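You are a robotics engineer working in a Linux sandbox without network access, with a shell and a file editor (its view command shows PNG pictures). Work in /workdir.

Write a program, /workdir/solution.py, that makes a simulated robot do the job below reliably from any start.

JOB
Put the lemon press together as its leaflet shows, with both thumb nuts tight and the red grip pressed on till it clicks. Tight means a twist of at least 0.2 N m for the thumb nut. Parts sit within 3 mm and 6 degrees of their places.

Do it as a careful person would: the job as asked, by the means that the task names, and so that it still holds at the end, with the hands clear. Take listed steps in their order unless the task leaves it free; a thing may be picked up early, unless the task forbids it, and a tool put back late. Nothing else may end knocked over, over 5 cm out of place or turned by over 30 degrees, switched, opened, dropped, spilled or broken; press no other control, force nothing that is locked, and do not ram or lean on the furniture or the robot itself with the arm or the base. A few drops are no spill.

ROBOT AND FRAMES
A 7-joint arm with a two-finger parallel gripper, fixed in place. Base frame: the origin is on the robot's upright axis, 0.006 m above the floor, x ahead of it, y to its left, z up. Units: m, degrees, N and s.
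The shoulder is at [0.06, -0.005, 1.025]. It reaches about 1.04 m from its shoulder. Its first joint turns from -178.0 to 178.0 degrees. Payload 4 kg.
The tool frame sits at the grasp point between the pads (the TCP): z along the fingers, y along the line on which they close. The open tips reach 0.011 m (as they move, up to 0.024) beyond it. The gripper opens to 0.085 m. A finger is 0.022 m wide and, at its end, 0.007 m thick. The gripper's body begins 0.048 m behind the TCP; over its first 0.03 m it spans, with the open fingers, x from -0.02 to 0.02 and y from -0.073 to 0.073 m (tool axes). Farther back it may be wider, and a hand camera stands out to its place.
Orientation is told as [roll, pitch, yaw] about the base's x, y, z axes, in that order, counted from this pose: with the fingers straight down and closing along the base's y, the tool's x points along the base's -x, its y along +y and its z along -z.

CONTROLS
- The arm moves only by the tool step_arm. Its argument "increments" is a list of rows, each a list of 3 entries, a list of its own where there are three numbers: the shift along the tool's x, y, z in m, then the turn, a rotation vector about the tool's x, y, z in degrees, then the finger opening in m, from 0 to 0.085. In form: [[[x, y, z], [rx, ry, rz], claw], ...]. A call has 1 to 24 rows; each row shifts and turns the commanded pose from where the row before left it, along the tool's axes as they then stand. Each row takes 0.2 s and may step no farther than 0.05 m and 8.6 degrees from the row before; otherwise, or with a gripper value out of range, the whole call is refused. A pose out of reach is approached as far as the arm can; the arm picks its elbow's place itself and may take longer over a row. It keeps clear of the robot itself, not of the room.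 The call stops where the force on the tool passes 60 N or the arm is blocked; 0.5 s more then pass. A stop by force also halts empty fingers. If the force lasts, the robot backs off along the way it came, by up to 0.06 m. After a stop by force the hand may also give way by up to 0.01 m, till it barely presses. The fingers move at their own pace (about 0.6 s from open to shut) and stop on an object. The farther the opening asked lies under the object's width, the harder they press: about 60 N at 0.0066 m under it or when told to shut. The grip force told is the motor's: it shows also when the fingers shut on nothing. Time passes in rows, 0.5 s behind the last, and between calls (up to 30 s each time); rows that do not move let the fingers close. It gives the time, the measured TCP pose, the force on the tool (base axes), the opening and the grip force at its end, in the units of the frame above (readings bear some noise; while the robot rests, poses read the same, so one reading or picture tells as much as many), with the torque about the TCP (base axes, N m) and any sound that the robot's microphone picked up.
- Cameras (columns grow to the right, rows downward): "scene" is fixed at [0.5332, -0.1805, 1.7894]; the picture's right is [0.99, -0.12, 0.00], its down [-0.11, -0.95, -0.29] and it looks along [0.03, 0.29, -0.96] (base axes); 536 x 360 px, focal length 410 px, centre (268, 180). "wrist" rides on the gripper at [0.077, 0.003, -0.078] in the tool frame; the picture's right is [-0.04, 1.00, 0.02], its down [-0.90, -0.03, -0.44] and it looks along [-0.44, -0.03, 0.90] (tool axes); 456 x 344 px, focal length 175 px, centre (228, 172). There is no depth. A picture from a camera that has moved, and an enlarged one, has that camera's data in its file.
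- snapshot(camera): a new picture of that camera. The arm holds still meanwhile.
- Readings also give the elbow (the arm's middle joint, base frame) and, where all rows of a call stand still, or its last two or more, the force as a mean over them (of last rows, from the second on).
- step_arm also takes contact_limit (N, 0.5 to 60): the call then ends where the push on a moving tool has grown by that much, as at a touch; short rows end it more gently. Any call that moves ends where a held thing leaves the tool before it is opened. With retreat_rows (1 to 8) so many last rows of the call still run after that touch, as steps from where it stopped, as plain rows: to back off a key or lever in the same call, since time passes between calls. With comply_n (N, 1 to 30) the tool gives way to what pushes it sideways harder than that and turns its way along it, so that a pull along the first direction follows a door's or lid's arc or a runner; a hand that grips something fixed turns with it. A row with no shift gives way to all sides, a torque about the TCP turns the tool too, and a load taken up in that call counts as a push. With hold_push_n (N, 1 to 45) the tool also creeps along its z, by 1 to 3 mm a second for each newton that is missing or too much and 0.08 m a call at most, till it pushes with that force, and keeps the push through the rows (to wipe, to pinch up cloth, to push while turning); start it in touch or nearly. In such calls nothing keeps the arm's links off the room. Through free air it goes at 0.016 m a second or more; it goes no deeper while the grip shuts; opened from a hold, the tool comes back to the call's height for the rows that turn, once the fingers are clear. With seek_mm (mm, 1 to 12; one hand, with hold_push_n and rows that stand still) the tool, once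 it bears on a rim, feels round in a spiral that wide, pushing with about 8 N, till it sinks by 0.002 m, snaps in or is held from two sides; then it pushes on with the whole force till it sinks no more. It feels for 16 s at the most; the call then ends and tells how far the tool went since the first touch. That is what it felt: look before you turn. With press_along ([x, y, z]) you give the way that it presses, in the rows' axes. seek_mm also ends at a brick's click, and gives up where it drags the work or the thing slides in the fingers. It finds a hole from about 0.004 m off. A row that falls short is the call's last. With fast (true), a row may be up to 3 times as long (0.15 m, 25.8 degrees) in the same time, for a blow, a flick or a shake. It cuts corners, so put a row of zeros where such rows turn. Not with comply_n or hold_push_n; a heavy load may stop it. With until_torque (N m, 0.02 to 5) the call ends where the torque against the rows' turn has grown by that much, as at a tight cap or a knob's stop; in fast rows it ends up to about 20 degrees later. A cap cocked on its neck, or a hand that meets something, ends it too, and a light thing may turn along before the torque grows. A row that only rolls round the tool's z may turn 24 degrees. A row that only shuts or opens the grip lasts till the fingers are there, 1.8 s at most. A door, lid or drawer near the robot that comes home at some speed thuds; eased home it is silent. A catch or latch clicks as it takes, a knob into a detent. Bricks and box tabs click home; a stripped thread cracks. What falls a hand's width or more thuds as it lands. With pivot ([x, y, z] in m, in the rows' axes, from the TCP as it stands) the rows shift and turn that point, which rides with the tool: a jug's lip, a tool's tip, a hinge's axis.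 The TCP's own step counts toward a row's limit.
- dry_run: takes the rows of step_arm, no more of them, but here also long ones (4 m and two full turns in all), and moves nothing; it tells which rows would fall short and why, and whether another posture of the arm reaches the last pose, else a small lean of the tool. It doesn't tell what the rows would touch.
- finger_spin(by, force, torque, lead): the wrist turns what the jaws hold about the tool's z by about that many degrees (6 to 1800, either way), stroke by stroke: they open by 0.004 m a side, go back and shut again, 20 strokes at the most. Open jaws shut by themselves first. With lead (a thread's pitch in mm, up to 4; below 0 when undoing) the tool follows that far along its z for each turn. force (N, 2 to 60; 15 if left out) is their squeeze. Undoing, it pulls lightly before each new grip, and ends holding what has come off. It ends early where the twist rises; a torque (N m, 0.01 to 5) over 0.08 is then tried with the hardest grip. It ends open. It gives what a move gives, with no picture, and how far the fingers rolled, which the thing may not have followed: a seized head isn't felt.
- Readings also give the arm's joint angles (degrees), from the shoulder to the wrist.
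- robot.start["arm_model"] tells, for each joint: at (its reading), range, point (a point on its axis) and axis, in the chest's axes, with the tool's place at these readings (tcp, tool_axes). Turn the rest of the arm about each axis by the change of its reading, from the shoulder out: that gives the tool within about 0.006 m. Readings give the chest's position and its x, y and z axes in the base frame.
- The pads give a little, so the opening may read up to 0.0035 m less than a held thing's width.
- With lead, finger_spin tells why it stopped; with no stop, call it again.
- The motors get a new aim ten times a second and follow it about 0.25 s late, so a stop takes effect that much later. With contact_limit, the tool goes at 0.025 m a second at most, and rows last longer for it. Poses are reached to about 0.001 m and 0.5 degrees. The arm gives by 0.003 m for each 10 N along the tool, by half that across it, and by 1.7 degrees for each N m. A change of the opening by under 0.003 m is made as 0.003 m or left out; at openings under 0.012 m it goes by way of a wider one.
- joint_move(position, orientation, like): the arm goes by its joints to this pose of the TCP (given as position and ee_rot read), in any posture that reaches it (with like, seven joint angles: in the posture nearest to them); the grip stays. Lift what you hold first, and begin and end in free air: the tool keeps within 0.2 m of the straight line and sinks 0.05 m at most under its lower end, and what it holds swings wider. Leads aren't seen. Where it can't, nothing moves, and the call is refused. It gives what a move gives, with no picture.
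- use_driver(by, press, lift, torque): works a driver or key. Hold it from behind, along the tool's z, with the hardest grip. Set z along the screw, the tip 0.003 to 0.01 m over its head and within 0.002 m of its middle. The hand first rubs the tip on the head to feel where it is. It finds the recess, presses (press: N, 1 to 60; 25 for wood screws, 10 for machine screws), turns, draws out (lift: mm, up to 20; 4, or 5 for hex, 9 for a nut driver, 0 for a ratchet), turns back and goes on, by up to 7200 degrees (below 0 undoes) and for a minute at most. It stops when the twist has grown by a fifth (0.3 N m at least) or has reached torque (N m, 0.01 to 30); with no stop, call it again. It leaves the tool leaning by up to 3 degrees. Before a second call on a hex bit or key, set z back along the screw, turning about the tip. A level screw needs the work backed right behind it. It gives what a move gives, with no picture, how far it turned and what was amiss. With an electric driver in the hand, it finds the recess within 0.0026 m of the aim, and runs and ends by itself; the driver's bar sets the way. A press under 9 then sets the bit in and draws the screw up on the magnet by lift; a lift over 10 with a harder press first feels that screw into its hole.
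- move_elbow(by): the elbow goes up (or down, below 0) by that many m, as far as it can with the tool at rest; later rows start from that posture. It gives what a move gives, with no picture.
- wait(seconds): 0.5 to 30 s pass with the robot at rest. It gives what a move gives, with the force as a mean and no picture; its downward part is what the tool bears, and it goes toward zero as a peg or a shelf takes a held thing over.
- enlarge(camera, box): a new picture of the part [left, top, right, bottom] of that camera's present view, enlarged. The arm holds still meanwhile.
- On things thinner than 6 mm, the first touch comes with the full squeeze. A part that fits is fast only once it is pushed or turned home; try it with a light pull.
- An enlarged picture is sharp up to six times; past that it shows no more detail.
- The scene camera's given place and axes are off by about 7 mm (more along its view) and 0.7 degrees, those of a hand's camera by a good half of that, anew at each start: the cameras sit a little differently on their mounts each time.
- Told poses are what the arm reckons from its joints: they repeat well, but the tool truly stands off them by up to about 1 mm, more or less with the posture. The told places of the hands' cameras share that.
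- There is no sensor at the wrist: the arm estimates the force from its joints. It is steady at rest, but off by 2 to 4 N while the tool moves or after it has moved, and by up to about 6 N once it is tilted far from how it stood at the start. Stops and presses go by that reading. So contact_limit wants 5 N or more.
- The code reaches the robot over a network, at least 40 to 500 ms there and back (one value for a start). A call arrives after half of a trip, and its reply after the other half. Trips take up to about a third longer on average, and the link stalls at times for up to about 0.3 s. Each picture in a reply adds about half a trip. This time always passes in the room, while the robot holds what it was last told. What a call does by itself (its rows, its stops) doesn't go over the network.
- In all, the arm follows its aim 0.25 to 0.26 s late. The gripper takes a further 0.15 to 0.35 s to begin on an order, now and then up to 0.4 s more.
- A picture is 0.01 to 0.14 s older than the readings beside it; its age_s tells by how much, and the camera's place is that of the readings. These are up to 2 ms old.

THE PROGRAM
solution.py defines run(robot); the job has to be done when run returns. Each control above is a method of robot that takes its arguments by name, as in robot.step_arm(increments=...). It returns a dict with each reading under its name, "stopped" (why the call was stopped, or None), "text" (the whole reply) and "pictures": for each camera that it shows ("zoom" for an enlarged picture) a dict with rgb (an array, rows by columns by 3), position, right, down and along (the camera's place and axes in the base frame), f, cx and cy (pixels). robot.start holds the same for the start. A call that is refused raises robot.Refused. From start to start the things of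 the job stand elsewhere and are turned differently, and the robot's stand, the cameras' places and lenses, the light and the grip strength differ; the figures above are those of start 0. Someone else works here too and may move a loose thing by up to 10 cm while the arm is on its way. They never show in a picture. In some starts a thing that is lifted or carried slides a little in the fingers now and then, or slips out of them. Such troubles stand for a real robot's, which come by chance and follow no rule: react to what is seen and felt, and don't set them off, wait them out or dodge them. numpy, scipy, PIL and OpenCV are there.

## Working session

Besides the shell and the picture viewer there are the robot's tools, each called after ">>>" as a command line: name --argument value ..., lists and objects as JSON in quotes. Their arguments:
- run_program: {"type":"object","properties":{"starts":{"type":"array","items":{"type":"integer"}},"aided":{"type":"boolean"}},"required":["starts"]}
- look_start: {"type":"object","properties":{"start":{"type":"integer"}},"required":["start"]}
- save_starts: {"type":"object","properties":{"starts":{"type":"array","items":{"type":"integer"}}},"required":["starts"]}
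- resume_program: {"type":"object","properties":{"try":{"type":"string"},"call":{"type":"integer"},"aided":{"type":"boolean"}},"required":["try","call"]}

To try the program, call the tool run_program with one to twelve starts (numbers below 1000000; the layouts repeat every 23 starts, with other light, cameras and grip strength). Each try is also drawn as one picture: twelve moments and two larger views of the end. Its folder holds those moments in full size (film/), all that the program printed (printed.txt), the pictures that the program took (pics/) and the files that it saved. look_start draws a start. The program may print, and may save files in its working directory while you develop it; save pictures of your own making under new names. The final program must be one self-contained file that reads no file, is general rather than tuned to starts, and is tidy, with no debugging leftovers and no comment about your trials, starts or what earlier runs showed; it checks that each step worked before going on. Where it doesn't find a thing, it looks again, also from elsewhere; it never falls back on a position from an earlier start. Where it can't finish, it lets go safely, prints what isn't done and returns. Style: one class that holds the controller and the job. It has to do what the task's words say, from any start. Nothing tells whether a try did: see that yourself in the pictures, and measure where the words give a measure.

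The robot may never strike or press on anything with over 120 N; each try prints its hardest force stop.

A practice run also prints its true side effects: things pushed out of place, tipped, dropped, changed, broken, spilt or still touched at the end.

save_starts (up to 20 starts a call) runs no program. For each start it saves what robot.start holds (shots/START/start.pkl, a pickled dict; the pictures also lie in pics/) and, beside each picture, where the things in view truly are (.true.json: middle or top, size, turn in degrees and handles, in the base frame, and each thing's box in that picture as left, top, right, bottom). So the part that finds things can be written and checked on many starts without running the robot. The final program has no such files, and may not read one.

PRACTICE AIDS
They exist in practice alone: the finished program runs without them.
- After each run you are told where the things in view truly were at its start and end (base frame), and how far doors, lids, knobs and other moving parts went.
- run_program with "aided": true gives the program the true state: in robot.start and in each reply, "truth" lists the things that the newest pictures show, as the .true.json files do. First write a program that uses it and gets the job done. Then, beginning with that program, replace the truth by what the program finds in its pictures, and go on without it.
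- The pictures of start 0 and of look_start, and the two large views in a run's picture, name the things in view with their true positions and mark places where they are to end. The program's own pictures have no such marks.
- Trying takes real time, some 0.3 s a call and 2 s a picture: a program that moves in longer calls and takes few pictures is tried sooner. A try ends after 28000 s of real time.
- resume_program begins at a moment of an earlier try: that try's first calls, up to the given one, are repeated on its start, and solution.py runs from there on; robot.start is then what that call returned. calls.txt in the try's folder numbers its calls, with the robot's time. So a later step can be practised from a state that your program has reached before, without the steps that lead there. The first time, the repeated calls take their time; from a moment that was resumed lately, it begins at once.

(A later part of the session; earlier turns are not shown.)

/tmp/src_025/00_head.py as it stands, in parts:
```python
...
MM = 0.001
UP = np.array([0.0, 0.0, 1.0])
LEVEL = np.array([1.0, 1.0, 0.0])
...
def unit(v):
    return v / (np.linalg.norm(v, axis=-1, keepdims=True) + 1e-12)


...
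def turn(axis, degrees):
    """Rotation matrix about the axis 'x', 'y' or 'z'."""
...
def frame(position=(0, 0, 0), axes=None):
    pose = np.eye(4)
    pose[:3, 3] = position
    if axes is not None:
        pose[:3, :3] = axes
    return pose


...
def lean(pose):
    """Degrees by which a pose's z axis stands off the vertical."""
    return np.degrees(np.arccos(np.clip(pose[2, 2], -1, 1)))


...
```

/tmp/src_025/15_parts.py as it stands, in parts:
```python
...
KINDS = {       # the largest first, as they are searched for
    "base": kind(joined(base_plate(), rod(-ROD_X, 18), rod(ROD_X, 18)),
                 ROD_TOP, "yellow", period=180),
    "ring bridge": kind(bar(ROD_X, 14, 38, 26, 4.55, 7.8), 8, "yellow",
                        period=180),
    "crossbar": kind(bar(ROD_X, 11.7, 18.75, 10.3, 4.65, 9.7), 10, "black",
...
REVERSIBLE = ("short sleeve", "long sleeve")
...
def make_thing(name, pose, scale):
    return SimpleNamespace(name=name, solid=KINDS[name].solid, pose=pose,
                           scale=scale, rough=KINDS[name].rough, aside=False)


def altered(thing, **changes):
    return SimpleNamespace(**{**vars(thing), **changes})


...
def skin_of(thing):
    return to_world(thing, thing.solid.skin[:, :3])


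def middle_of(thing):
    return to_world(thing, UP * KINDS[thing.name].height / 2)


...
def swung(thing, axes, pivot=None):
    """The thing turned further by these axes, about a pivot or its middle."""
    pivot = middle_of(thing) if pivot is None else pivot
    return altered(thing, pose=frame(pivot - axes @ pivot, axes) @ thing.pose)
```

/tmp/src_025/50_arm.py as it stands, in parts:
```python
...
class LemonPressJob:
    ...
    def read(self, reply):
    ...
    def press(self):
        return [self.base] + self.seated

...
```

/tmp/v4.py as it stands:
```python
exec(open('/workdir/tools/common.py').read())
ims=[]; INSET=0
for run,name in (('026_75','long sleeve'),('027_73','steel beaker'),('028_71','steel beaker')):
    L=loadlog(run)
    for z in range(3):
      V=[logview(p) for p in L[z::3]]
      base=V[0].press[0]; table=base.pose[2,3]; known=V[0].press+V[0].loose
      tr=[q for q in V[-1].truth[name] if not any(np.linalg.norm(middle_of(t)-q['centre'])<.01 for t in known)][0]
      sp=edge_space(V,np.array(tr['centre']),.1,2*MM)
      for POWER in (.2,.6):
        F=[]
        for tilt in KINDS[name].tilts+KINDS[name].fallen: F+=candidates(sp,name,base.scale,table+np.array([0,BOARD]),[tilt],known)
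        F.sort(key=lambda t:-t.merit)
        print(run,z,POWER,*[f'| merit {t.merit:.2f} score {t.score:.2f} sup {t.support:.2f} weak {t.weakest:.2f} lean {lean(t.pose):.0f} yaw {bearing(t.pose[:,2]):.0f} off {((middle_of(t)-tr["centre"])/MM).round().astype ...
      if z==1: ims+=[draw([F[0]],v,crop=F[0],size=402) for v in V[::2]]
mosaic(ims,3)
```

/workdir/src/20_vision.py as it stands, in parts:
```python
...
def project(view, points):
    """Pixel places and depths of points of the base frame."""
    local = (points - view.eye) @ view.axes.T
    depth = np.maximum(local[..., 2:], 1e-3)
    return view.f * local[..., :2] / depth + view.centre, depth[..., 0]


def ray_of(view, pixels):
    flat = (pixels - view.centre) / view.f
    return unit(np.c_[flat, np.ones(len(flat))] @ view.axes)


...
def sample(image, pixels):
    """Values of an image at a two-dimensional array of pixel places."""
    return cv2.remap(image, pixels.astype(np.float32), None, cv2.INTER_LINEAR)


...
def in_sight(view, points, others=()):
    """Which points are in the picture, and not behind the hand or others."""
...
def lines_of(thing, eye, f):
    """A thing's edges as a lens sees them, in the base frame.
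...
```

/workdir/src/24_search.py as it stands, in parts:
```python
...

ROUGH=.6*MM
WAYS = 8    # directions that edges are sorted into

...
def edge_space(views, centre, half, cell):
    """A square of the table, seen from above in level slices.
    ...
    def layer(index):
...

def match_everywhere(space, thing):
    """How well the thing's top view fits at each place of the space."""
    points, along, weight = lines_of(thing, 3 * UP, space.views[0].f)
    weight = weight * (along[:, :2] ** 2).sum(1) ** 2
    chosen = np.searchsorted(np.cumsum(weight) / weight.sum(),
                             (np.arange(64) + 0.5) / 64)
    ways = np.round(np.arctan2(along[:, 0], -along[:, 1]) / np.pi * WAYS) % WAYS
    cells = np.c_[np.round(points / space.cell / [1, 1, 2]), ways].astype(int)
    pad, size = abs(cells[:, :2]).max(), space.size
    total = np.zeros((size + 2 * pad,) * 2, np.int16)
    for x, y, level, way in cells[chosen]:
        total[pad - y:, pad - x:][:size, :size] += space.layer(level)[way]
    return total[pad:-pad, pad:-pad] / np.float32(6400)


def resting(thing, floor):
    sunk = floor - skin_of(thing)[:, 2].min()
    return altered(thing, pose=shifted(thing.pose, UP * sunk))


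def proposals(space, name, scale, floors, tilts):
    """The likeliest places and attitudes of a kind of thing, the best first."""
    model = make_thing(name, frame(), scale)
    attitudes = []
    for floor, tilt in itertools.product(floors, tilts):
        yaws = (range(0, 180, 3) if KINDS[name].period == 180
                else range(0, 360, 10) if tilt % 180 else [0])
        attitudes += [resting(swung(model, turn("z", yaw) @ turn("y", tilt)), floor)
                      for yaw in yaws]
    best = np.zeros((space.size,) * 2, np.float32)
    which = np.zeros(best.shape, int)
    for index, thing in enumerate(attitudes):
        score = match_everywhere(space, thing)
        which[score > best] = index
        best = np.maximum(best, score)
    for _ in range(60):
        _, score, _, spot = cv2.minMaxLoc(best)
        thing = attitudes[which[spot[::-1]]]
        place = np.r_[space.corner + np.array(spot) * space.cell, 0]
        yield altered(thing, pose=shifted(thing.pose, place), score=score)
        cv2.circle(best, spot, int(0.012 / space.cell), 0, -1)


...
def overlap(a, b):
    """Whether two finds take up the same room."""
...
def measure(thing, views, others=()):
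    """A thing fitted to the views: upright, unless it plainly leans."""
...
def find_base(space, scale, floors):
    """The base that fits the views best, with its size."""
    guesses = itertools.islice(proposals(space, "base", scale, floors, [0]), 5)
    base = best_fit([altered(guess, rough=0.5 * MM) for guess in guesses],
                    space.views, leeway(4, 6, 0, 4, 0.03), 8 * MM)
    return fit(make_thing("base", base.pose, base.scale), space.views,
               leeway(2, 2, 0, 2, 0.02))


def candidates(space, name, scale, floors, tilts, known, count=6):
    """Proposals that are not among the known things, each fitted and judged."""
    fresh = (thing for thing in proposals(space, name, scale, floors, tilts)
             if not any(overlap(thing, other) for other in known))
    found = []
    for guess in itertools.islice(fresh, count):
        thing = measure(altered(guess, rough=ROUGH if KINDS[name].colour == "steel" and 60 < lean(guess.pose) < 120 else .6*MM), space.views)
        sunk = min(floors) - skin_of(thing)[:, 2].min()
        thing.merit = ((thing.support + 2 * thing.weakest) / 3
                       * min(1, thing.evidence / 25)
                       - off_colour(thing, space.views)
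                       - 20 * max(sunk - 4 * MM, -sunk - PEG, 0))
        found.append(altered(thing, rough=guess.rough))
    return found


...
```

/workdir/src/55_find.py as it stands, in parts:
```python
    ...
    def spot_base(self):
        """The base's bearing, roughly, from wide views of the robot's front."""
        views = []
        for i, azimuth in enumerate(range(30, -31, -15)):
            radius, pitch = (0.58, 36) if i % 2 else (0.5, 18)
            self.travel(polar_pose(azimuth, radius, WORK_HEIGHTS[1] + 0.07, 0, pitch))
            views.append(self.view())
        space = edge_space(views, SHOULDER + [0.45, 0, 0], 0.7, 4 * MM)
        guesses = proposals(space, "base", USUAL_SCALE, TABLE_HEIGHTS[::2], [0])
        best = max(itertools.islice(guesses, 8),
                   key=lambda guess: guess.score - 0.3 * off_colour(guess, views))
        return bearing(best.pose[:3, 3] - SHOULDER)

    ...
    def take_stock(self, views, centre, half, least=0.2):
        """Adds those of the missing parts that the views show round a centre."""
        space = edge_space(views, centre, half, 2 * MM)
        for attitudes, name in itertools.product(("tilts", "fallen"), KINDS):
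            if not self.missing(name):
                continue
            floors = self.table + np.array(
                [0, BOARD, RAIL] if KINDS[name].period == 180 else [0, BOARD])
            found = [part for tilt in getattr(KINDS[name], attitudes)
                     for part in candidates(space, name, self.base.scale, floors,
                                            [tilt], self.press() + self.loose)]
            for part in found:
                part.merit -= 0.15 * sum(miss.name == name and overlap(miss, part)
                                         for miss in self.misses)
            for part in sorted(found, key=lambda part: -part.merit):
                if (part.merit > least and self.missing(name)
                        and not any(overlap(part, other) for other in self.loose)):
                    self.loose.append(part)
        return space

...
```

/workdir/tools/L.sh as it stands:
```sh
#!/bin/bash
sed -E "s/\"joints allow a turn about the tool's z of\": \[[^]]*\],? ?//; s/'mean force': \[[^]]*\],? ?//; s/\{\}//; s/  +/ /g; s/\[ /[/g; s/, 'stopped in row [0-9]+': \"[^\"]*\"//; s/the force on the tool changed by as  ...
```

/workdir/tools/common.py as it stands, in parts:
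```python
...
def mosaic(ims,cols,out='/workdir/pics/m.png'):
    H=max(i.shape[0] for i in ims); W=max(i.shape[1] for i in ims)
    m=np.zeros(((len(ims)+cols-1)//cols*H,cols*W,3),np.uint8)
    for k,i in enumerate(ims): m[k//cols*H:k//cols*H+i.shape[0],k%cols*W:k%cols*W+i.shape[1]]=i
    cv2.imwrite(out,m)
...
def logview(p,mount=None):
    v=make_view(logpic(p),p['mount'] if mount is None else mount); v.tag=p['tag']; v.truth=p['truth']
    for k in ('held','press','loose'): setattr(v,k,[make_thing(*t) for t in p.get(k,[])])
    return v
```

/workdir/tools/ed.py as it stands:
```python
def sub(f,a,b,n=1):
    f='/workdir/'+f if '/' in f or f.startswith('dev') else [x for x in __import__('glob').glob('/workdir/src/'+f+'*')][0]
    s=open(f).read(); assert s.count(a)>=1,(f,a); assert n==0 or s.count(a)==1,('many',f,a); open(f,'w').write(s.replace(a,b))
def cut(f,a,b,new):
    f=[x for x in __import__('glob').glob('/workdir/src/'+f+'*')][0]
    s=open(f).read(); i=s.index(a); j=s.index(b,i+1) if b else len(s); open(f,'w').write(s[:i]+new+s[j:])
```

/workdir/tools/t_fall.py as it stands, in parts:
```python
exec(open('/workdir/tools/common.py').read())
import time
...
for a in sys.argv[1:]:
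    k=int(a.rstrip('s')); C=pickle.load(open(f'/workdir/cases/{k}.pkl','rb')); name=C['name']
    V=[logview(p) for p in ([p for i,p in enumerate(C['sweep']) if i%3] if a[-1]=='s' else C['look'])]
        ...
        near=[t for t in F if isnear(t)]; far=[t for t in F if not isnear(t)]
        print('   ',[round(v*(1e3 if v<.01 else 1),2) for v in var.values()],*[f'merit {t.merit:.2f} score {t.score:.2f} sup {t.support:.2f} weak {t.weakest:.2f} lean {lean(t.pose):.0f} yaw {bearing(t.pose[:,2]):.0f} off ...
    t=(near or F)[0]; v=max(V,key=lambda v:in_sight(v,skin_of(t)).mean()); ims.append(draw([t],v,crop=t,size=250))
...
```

View /workdir/pics/m.png

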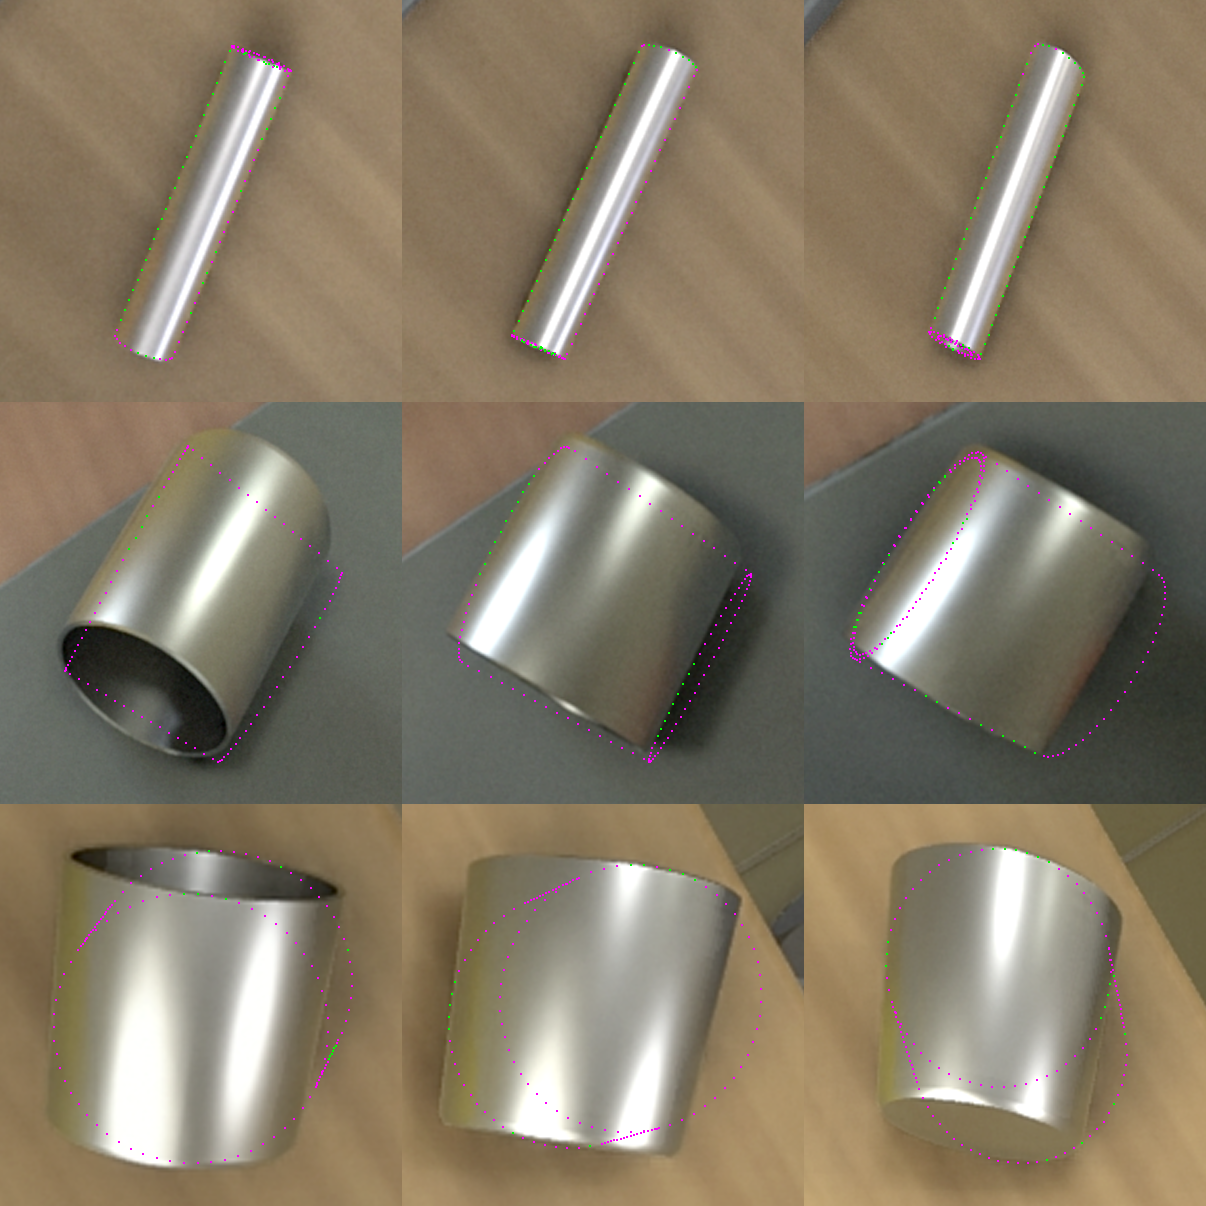

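```bash
cd /workdir && cat > /tmp/e.py <<'E'
exec(open('/workdir/tools/ed.py').read())
sub('24','altered(guess, rough=ROUGH if KINDS[name].colour == "steel" and 60 < lean(guess.pose) < 120 else .6*MM)','altered(guess, rough=0.6 * MM)')
sub('24','ROUGH=.6*MM\n','')
cut('24','def proposals','    best = np.zeros((space.size','''def proposals(space, name, scale, floors, tilt=0, yaws=range(0, 180, 3)):
    """The likeliest places and attitudes of a kind of thing, the best first."""
    model = make_thing(name, frame(), scale)
    attitudes = [resting(swung(model, turn("z", yaw) @ turn("y", tilt)), floor)
                 for floor in floors for yaw in yaws]
''')
sub('24','proposals(space, "base", scale, floors, [0])','proposals(space, "base", scale, floors)')
sub('55','TABLE_HEIGHTS[::2], [0])','TABLE_HEIGHTS[::2])')
cut('24','def candidates','        thing = measure(altered(guess','''def candidates(space, name, scale, floors, tilt, known):
    """Proposals that are not among the known things, each fitted and judged."""
    sectors = ([range(0, 180, 3)] if KINDS[name].period == 180
               else np.arange(0, 360, 10).reshape(4, -1) if tilt % 180 else [[0]])
    guesses, found = [], []
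    for yaws in sectors[:2] if name in REVERSIBLE else sectors:
        fresh = (thing for thing in proposals(space, name, scale, floors, tilt, yaws)
                 if not any(overlap(thing, other) for other in known))
        guesses += itertools.islice(fresh, 4 if len(sectors) > 1 else 6)
    for guess in guesses:
''')
sub('55','[tilt], self.press() + self.loose)]','tilt, self.press() + self.loose)]')
sub('tools/t_fall.py','[tilt],known','tilt,known')
sub('tools/t_fall.py',"weak {t.weakest:.2f}","weak {t.weakest:.2f} gl {gl(t):.2f}")
sub('tools/t_fall.py',"round(lean(t.pose)))","round(lean(t.pose)),round(float(gl(t)),2))")
sub('tools/t_fall.py',"far[:2]","far[:3]")
sub('tools/t_fall.py',"ims=[]","""ims=[]
def gl(t):
    P=skin_of(t); N=t.solid.skin[:,3:]@t.pose[:3,:3].T; T=[np.zeros((1,3))]
    for v in V:
        s=(unit(v.eye-P)*N).sum(1)>.4; s[s]=in_sight(v,P[s],[t])
        if s.any(): T.append(sample(v.rgb,project(v,P[s])[0][None])[0]/v.white)
    return np.percentile(np.vstack(T).min(1),85)""")
E
python3 /tmp/e.py;  VAR='[dict(INSET=i*MM,POWER=p) for i,p in [(0,.2),(2,.2)]]' timeout 550 python3 tools/t_fall.py 0 1 2 3 6 7 8 0s 3s; sed -i 's/\[tilt\],known/tilt,known/; s/in (.2,.6)/in (.2,)/; s/range(3):/(2,):/; s/z==1/z==2/' /tmp/v4.py; python3 /tmp/v4.py
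```

```text
0 025_75 long sleeve 90
    [0.0, 0.2] merit 0.10 score 0.39 sup 0.27 weak 0.02 gl 0.54 lean 91 yaw 61 off [ 9 -4  4] | junk [(0.12, 0.42, 90, 1.01), (0.11, 0.39, 89, 0.34), (0.11, 0.39, 89, 0.32)]
    [2.0, 0.2] merit 0.14 score 0.54 sup 0.29 weak 0.07 gl 1.47 lean 94 yaw 61 off [-3  3  3] | junk [(0.15, 0.51, 88, 0.98), (0.14, 0.5, 89, 0.93), (0.14, 0.48, 90, 0.91)]
1 025_77 long sleeve 90
    [0.0, 0.2] merit 0.30 score 0.61 sup 0.37 weak 0.26 gl 2.10 lean 89 yaw 123 off [-1  0 -1] | junk [(0.06, 0.32, 85, 0.3), (0.06, 0.13, 0, 0.47), (0.05, 0.29, 88, 0.35)]
    [2.0, 0.2] merit 0.34 score 0.66 sup 0.54 weak 0.24 gl 2.05 lean 86 yaw 122 off [ 0 -1  2] | junk [(0.06, 0.13, 0, 0.47), (0.05, 0.31, 88, 0.28), (0.05, 0.35, 89, 0.3)]
2 025_71 steel beaker 87
    [0.0, 0.2] merit 0.18 score 0.42 sup 0.24 weak 0.15 gl 1.01 lean 99 yaw -176 off [ 8 -1 14] | junk [(0.18, 0.34, 92, 0.64), (0.17, 0.23, 172, 0.37), (0.16, 0.33, 84, 0.63)]
    [2.0, 0.2] merit 0.17 score 0.25 sup 0.19 weak 0.17 gl 0.93 lean 14 yaw 36 off [ 1 -3  1] | junk [(0.18, 0.32, 93, 0.64), (0.17, 0.23, 172, 0.37), (0.13, 0.32, 86, 0.43)]
3 025_73 steel beaker 87
    [0.0, 0.2] merit 0.14 score 0.20 sup 0.16 weak 0.12 gl 0.84 lean 178 yaw -151 off [ 9 -4  0] | junk [(0.15, 0.2, 176, 0.57), (0.15, 0.29, 87, 0.91), (0.13, 0.26, 0, 0.53)]
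    [2.0, 0.2] merit 0.15 score 0.39 sup 0.25 weak 0.09 gl 0.94 lean 89 yaw 161 off [  2  -6 -13] | junk [(0.15, 0.2, 176, 0.57), (0.13, 0.33, 89, 0.6), (0.13, 0.26, 0, 0.53)]
6 025_71 domed plunger 108
    [0.0, 0.2] merit 0.24 score 0.33 sup 0.29 weak 0.22 gl 0.84 lean 107 yaw 137 off [0 2 2] | junk [(0.12, 0.18, 105, 0.66), (0.1, 0.18, 110, 0.36), (0.09, 0.2, 0, 0.72)]
    [2.0, 0.2] merit 0.24 score 0.32 sup 0.32 weak 0.21 gl 0.85 lean 108 yaw 137 off [0 0 4] | junk [(0.11, 0.19, 107, 0.65), (0.1, 0.19, 113, 0.41), (0.1, 0.2, 107, 1.17)]
7 025_73 domed plunger 108
    [0.0, 0.2] merit 0.29 score 0.32 sup 0.33 weak 0.26 gl 0.66 lean 108 yaw -153 off [0 0 1] | junk [(0.1, 0.18, 104, 0.58), (0.08, 0.16, 0, 0.52), (0.08, 0.18, 102, 0.59)]
    [2.0, 0.2] merit 0.20 score 0.27 sup 0.24 weak 0.18 gl 0.64 lean 107 yaw -152 off [ 2 -2 10] | junk [(0.13, 0.19, 108, 0.58), (0.13, 0.19, 106, 0.58), (0.11, 0.19, 106, 0.58)]
8 025_79 domed plunger 0
    [0.0, 0.2] | junk [(0.28, 0.28, 108, 0.74), (0.26, 0.17, 108, 0.67), (0.23, 0.14, 107, 0.67)]
    [2.0, 0.2] | junk [(0.21, 0.25, 108, 0.76), (0.18, 0.14, 114, 0.66), (0.12, 0.12, 110, 0.75)]
0s 025_75 long sleeve 90
    [0.0, 0.2] merit 0.14 score 0.47 sup 0.26 weak 0.07 gl 1.74 lean 83 yaw 61 off [2 0 5] | junk [(0.16, 0.29, 0, 0.8), (0.1, 0.43, 95, 0.78), (0.09, 0.39, 89, 0.28)]
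    [2.0, 0.2] merit 0.10 score 0.40 sup 0.23 weak 0.04 gl 1.79 lean 99 yaw 62 off [-3 -8 12] | junk [(0.16, 0.29, 0, 0.8), (0.15, 0.45, 90, 1.11), (0.1, 0.39, 88, 0.3)]
3s 025_73 steel beaker 87
    [0.0, 0.2] merit 0.14 score 0.40 sup 0.24 weak 0.09 gl 0.98 lean 89 yaw 160 off [ 1 -4  2] | junk [(0.3, 0.45, 86, 0.79), (0.22, 0.35, 97, 0.69), (0.21, 0.38, 85, 0.79)]
    [2.0, 0.2] merit 0.17 score 0.42 sup 0.28 weak 0.11 gl 0.95 lean 88 yaw 160 off [  2  -5 -13] | junk [(0.28, 0.43, 89, 0.79), (0.22, 0.35, 86, 0.75), (0.2, 0.34, 84, 0.47)]
026_75 2 0.2 | merit 0.52 score 0.65 sup 0.64 weak 0.46 lean 90 yaw 62 off [ 1  0 -1] | merit 0.11 score 0.50 sup 0.38 weak 0.03 lean 88 yaw 62 off [ 7 11 -3]
027_73 2 0.2 | merit 0.60 score 0.41 sup 0.62 weak 0.59 lean 88 yaw -107 off [ 0 -2 -1] | merit 0.37 score 0.29 sup 0.46 weak 0.33 lean 94 yaw 74 off [ 0  0 -5]
028_71 2 0.2 | merit 0.61 score 0.40 sup 0.66 weak 0.59 lean 87 yaw -92 off [ 0 -2  0] | merit 0.21 score 0.33 sup 0.24 weak 0.19 lean 86 yaw -1 off [-5  0 15]
```

```bash
cd /workdir && cat > /tmp/e.py <<'E'
exec(open('/workdir/tools/ed.py').read())
cut('24','def match_everywhere','def resting','''def match_everywhere(space, thing):
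    """How well the thing's top view fits at each place of the space. Of its
    lengthwise and its crosswise edges, those count more that fit worse."""
    points, along, weight = lines_of(thing, 3 * UP, space.views[0].f)
    weight = weight * (along[:, :2] ** 2).sum(1) ** 2 + 1e-9
    crosswise = abs(unit(along * LEVEL) @ thing.pose[:3, 1]) > 0.7
    ways = np.round(np.arctan2(along[:, 0], -along[:, 1]) / np.pi * WAYS) % WAYS
    cells = np.c_[np.round(points / space.cell / [1, 1, 2]), ways].astype(int)
    pad, size = abs(cells[:, :2]).max(), space.size
    totals = np.zeros((2, size + 2 * pad, size + 2 * pad), np.int16)
    for total, group in zip(totals, (crosswise, ~crosswise)):
        run = np.cumsum(weight * group)
        chosen = np.searchsorted(run, (np.arange(32) + 0.5) / 32 * run[-1])
        for x, y, level, way in cells[chosen]:
            total[pad - y:, pad - x:][:size, :size] += space.layer(level)[way]
    totals = totals[:, pad:-pad, pad:-pad]
    return (totals.sum(0, np.int16) + 2 * totals.min(0)) / np.float32(12800)


''')
E
python3 /tmp/e.py;  VAR='[dict(INSET=i*MM,POWER=p) for i,p in [(0,.2),(2,.2)]]' timeout 550 python3 tools/t_fall.py 0 1 2 3 4 5 6 7 9 10 0s 3s
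```

```text
0 025_75 long sleeve 90
    [0.0, 0.2] merit 0.10 score 0.23 sup 0.17 weak 0.07 gl 1.28 lean 93 yaw 69 off [ 5 -2  2] | junk [(0.23, 0.17, 97, 0.62), (0.1, 0.17, 92, 0.5), (0.1, 0.2, 87, 0.64)]
    [2.0, 0.2] merit 0.11 score 0.26 sup 0.16 weak 0.09 gl 1.32 lean 94 yaw 71 off [4 1 1] | junk [(0.1, 0.17, 99, 0.59), (0.1, 0.17, 92, 0.52), (0.08, 0.23, 92, 0.61)]
1 025_77 long sleeve 90
    [0.0, 0.2] merit 0.30 score 0.49 sup 0.37 weak 0.26 gl 2.10 lean 89 yaw 123 off [-1  0 -1] | junk [(0.14, 0.22, 90, 1.04), (0.13, 0.19, 88, 0.67), (0.07, 0.18, 92, 0.58)]
    [2.0, 0.2] merit 0.34 score 0.42 sup 0.54 weak 0.24 gl 2.05 lean 86 yaw 122 off [ 0 -1  2] | junk [(0.12, 0.19, 93, 1.09), (0.11, 0.16, 88, 0.66), (0.08, 0.22, 97, 0.31)]
2 025_71 steel beaker 87
    [0.0, 0.2] merit 0.18 score 0.21 sup 0.25 weak 0.15 gl 0.96 lean 83 yaw 177 off [ 0 -1 16] | junk [(0.18, 0.28, 90, 0.64), (0.17, 0.2, 171, 0.37), (0.12, 0.36, 177, 0.37)]
    [2.0, 0.2] merit 0.28 score 0.23 sup 0.30 weak 0.27 gl 0.92 lean 85 yaw -91 off [ 2 -5  0] | junk [(0.18, 0.28, 89, 0.63), (0.17, 0.2, 171, 0.37), (0.16, 0.2, 84, 0.63)]
3 025_73 steel beaker 87
    [0.0, 0.2] merit 0.25 score 0.28 sup 0.28 weak 0.24 gl 1.04 lean 88 yaw -107 off [ 0 -2  0] | junk [(0.19, 0.26, 86, 0.87), (0.17, 0.22, 96, 0.89), (0.14, 0.19, 176, 0.59)]
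    [2.0, 0.2] merit 0.25 score 0.26 sup 0.29 weak 0.23 gl 1.06 lean 87 yaw -107 off [ 1 -5  0] | junk [(0.18, 0.26, 84, 0.88), (0.14, 0.19, 176, 0.59), (0.14, 0.2, 96, 0.89)]
4 025_79 steel beaker 180
    [0.0, 0.2] merit 0.34 score 0.25 sup 0.39 weak 0.32 gl 1.54 lean 179 yaw -52 off [ 0  0 -2] | junk [(0.15, 0.15, 95, 0.27), (0.14, 0.15, 173, 0.74), (0.14, 0.15, 93, 0.74)]
    [2.0, 0.2] merit 0.34 score 0.25 sup 0.39 weak 0.32 gl 1.54 lean 179 yaw -52 off [ 0  0 -2] | junk [(0.14, 0.14, 80, 0.31), (0.14, 0.15, 173, 0.74), (0.14, 0.16, 89, 0.63)]
5 025_71 palm grip 180
    [0.0, 0.2] merit 0.74 score 0.71 sup 0.75 weak 0.73 gl 0.38 lean 0 yaw -104 off [-1  0 -3] | junk [(-0.2, 0.29, 86, 0.56), (-0.22, 0.28, 92, 0.52), (-0.23, 0.33, 49, 0.64)]
    [2.0, 0.2] merit 0.74 score 0.71 sup 0.75 weak 0.73 gl 0.38 lean 0 yaw -104 off [-1  0 -3] | junk [(-0.2, 0.29, 86, 0.56), (-0.22, 0.28, 92, 0.52), (-0.23, 0.33, 49, 0.64)]
6 025_71 domed plunger 108
    [0.0, 0.2] merit 0.25 score 0.30 sup 0.29 weak 0.23 gl 0.85 lean 107 yaw 137 off [0 2 2] | junk [(0.12, 0.17, 105, 0.66), (0.1, 0.15, 107, 0.68), (0.09, 0.17, 111, 0.37)]
    [2.0, 0.2] merit 0.24 score 0.26 sup 0.32 weak 0.21 gl 0.85 lean 108 yaw 137 off [0 0 4] | junk [(0.11, 0.17, 107, 0.64), (0.09, 0.18, 0, 0.72), (0.08, 0.15, 108, 1.06)]
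7 025_73 domed plunger 108
    [0.0, 0.2] merit 0.29 score 0.29 sup 0.33 weak 0.26 gl 0.66 lean 108 yaw -153 off [0 0 1] | junk [(0.09, 0.15, 0, 0.52), (0.08, 0.17, 102, 0.59), (0.08, 0.13, 108, 0.57)]
    [2.0, 0.2] merit 0.18 score 0.21 sup 0.23 weak 0.16 gl 0.62 lean 110 yaw -160 off [-1  4  3] | junk [(0.14, 0.17, 110, 0.58), (0.14, 0.15, 110, 0.58), (0.11, 0.19, 106, 0.58)]
9 024_47 thumb nut 180
    [0.0, 0.2] merit 0.41 score 0.36 sup 0.42 weak 0.41 gl 0.30 lean 0 yaw -35 off [ 1 -1 -8] | junk [(0.15, 0.44, 93, 0.77), (0.09, 0.17, 174, 0.32), (0.08, 0.15, 173, 0.81)]
    [2.0, 0.2] merit 0.41 score 0.36 sup 0.42 weak 0.41 gl 0.30 lean 0 yaw -35 off [ 1 -1 -8] | junk [(0.15, 0.44, 93, 0.77), (0.09, 0.17, 174, 0.32), (0.08, 0.15, 173, 0.81)]
10 024_34 short sleeve 0
    [0.0, 0.2] merit 0.46 score 0.43 sup 0.51 weak 0.44 gl 0.31 lean 0 yaw 56 off [0 0 0] | junk [(0.24, 0.26, 93, 0.76), (0.2, 0.25, 91, 0.37), (0.2, 0.25, 89, 0.37)]
    [2.0, 0.2] merit 0.46 score 0.43 sup 0.51 weak 0.44 gl 0.31 lean 0 yaw 56 off [0 0 0] | junk [(0.24, 0.26, 93, 0.76), (0.2, 0.25, 91, 0.37), (0.2, 0.25, 89, 0.37)]
0s 025_75 long sleeve 90
    [0.0, 0.2] | junk [(0.22, 0.29, 95, 0.2), (0.21, 0.28, 101, 0.54), (0.16, 0.28, 0, 0.8)]
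    [2.0, 0.2] | junk [(0.22, 0.32, 88, 0.86), (0.18, 0.28, 96, 0.54), (0.17, 0.28, 74, 0.43)]
3s 025_73 steel beaker 87
    [0.0, 0.2] merit 0.10 score 0.19 sup 0.11 weak 0.09 gl 1.12 lean 0 yaw 116 off [-5  1  0] | junk [(0.3, 0.41, 86, 0.79), (0.29, 0.35, 92, 0.73), (0.21, 0.26, 89, 0.52)]
    [2.0, 0.2] merit 0.10 score 0.19 sup 0.11 weak 0.09 gl 1.12 lean 0 yaw 116 off [-5  1  0] | junk [(0.3, 0.35, 89, 0.72), (0.28, 0.37, 89, 0.79), (0.2, 0.31, 94, 0.52)]
```

```bash
cd /workdir && cat > /tmp/v5.py <<'E'
exec(open('/workdir/tools/common.py').read())
def blobs(space,height,known):
    total=np.zeros((space.size,space.size,2),np.float32)
    for view in space.views:
        ground=cv2.medianBlur(view.rgb,2*int(0.12*view.f)+1).astype(np.float32)
        odd=np.minimum(((view.rgb-ground)/(ground+30)).max(2),1.0).clip(0)
        pixels = np.dstack(np.meshgrid(*map(np.arange, odd.shape[::-1])))[2::4,2::4]
        rays=ray_of(view,pixels.reshape(-1,2))
        counts = (in_sight(view, view.eye + 0.4 * rays) * np.maximum(-rays[:, 2], 0) ** 3).reshape(pixels.shape[:2]).astype(np.float32)
        for t in known:
            cv2.fillConvexPoly(counts,cv2.convexHull(np.int32(np.clip(project(view,skin_of(t))[0]/4,-1e4,1e4))),0)
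        counts=cv2.resize(cv2.erode(counts,None),odd.shape[::-1])
        lens = np.c_[view.f * np.eye(3, 2), np.r_[view.centre, 1]]
        origin = np.r_[space.corner, height] - view.eye
        total += cv2.warpPerspective(np.dstack([odd*counts,counts]), lens @ view.axes @ np.c_[space.cell * np.eye(3, 2), origin],(space.size,)*2, flags=cv2.INTER_NEAREST | cv2.WARP_INVERSE_MAP)
    return cv2.GaussianBlur(total[...,0]/(total[...,1]+.4),(0,0),.01/space.cell)
ims=[]
for a in sys.argv[1:]:
    k=int(a.rstrip('s')); C=pickle.load(open(f'/workdir/cases/{k}.pkl','rb')); name=C['name']
    V=[logview(p) for p in ([p for i,p in enumerate(C['sweep']) if i%3] if a[-1]=='s' else C['look'])]
    base=V[0].press[0]; table=base.pose[2,3]; known=V[0].press+V[0].loose
    tr=[q for q in V[-1].truth[name] if not any(np.linalg.norm(middle_of(t)-q['centre'])<.01 for t in known)][0]
    sp=edge_space(V,base.pose[:3,3],.64,2*MM) if a[-1]=='s' else edge_space(V,np.array(tr['centre'])+.03,.24,2*MM)
    m=blobs(sp,table+.02,known); im=cv2.cvtColor(np.uint8(np.clip(m*700,0,255)),cv2.COLOR_GRAY2BGR); out=[]
    for _ in range(6):
        _,s,_,p=cv2.minMaxLoc(m); out.append((round(s,2),round(np.linalg.norm(sp.corner+np.array(p)*sp.cell-tr['centre'][:2])/MM))); cv2.circle(m,p,25,0,-1)
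    print(a,name,out); cv2.circle(im,tuple(np.int32((tr['centre'][:2]-sp.corner)/sp.cell).tolist()),25,(0,255,0),2); ims.append(cv2.resize(im,(300,300),interpolation=cv2.INTER_AREA))
mosaic(ims,4)
E
python3 /tmp/v5.py 0 1 2 3 6 7 0s 3s
```

```text
0 long sleeve [(0.54, 323), (0.37, 320), (0.35, 334), (0.31, 8), (0.2, 145), (0.19, 379)]
1 long sleeve [(0.51, 310), (0.43, 13), (0.41, 304), (0.24, 37), (0.15, 297), (0.11, 153)]
2 steel beaker [(0.54, 4), (0.2, 289), (0.2, 330), (0.2, 145), (0.19, 224), (0.19, 183)]
3 steel beaker [(0.64, 244), (0.43, 11), (0.43, 254), (0.38, 235), (0.35, 293), (0.23, 293)]
6 domed plunger [(0.65, 153), (0.46, 18), (0.24, 33), (0.18, 167), (0.18, 93), (0.17, 84)]
7 domed plunger [(0.38, 34), (0.17, 215), (0.15, 134), (0.15, 18), (0.15, 104), (0.14, 188)]
0s long sleeve [(0.69, 333), (0.49, 177), (0.45, 381), (0.43, 341), (0.39, 290), (0.38, 391)]
3s steel beaker [(0.66, 249), (0.51, 810), (0.45, 11), (0.43, 260), (0.36, 572), (0.36, 250)]
```

View /workdir/pics/m.png

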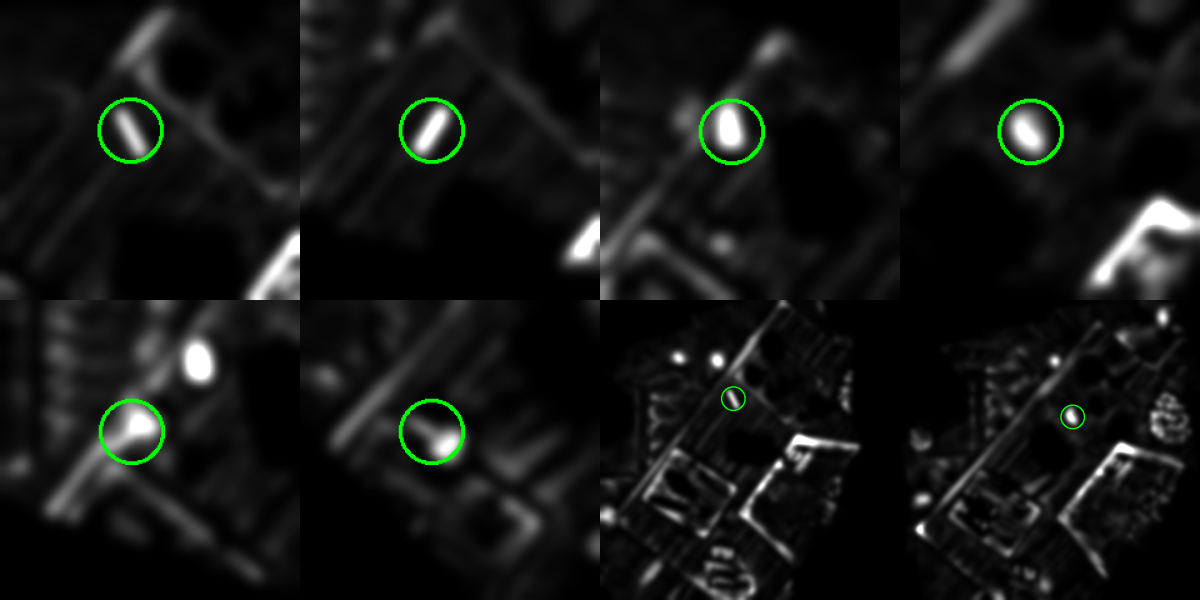

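```bash
cd /workdir && for d in runs/01[345]_* runs/024_*; do [ -f $d/log.txt ] && tools/L.sh $d | grep -B1 "slipped out" | grep -v "^--" | cut -c1-100 | paste - - | sed "s#^#$(basename $d) #; s/RuntimeError.*//; s/ e\[.*!!!!!//"; done
```

```text
013_start0 #258 t319 travel<sight_seat n16 [710. 47.4 898.9] reamer cone 
015_start24 #669 t1455 lift<take n2 [718.2 -141.1 785.3] palm grip 
015_start25 #134 t166 descend<insert n24 [598.2 180.2 872.3] short sleeve 
015_start27 #218 t282 lift<take n3 [190.2 479.8 807. ] ring bridge 
015_start27 #245 t316 travel<sight_seat n21 [215.4 463.3 868.6] ring bridge 
015_start27 #555 t700 lift<take n2 [379.3 504.3 794.6] guide bush 
015_start28 #151 t208 lift<take n3 [343.4 -348. 840.7] steel beaker 
015_start28 #214 t290 lift<take n3 [403.2 166. 803.5] ring bridge 
015_start28 #643 t1231 lift<take n3 [465. -512.3 812.7] palm grip 
024_start34 #82 t119 travel<sight_seat n17 [491.8 22. 909.3] short sleeve 
024_start46 #298 t432 travel<set_aside n11 [627.2 -63.6 877.3] domed plunger 
024_start47 #860 t1058 travel<sight_seat n19 [303.3 477.8 862.8] thumb nut 
```

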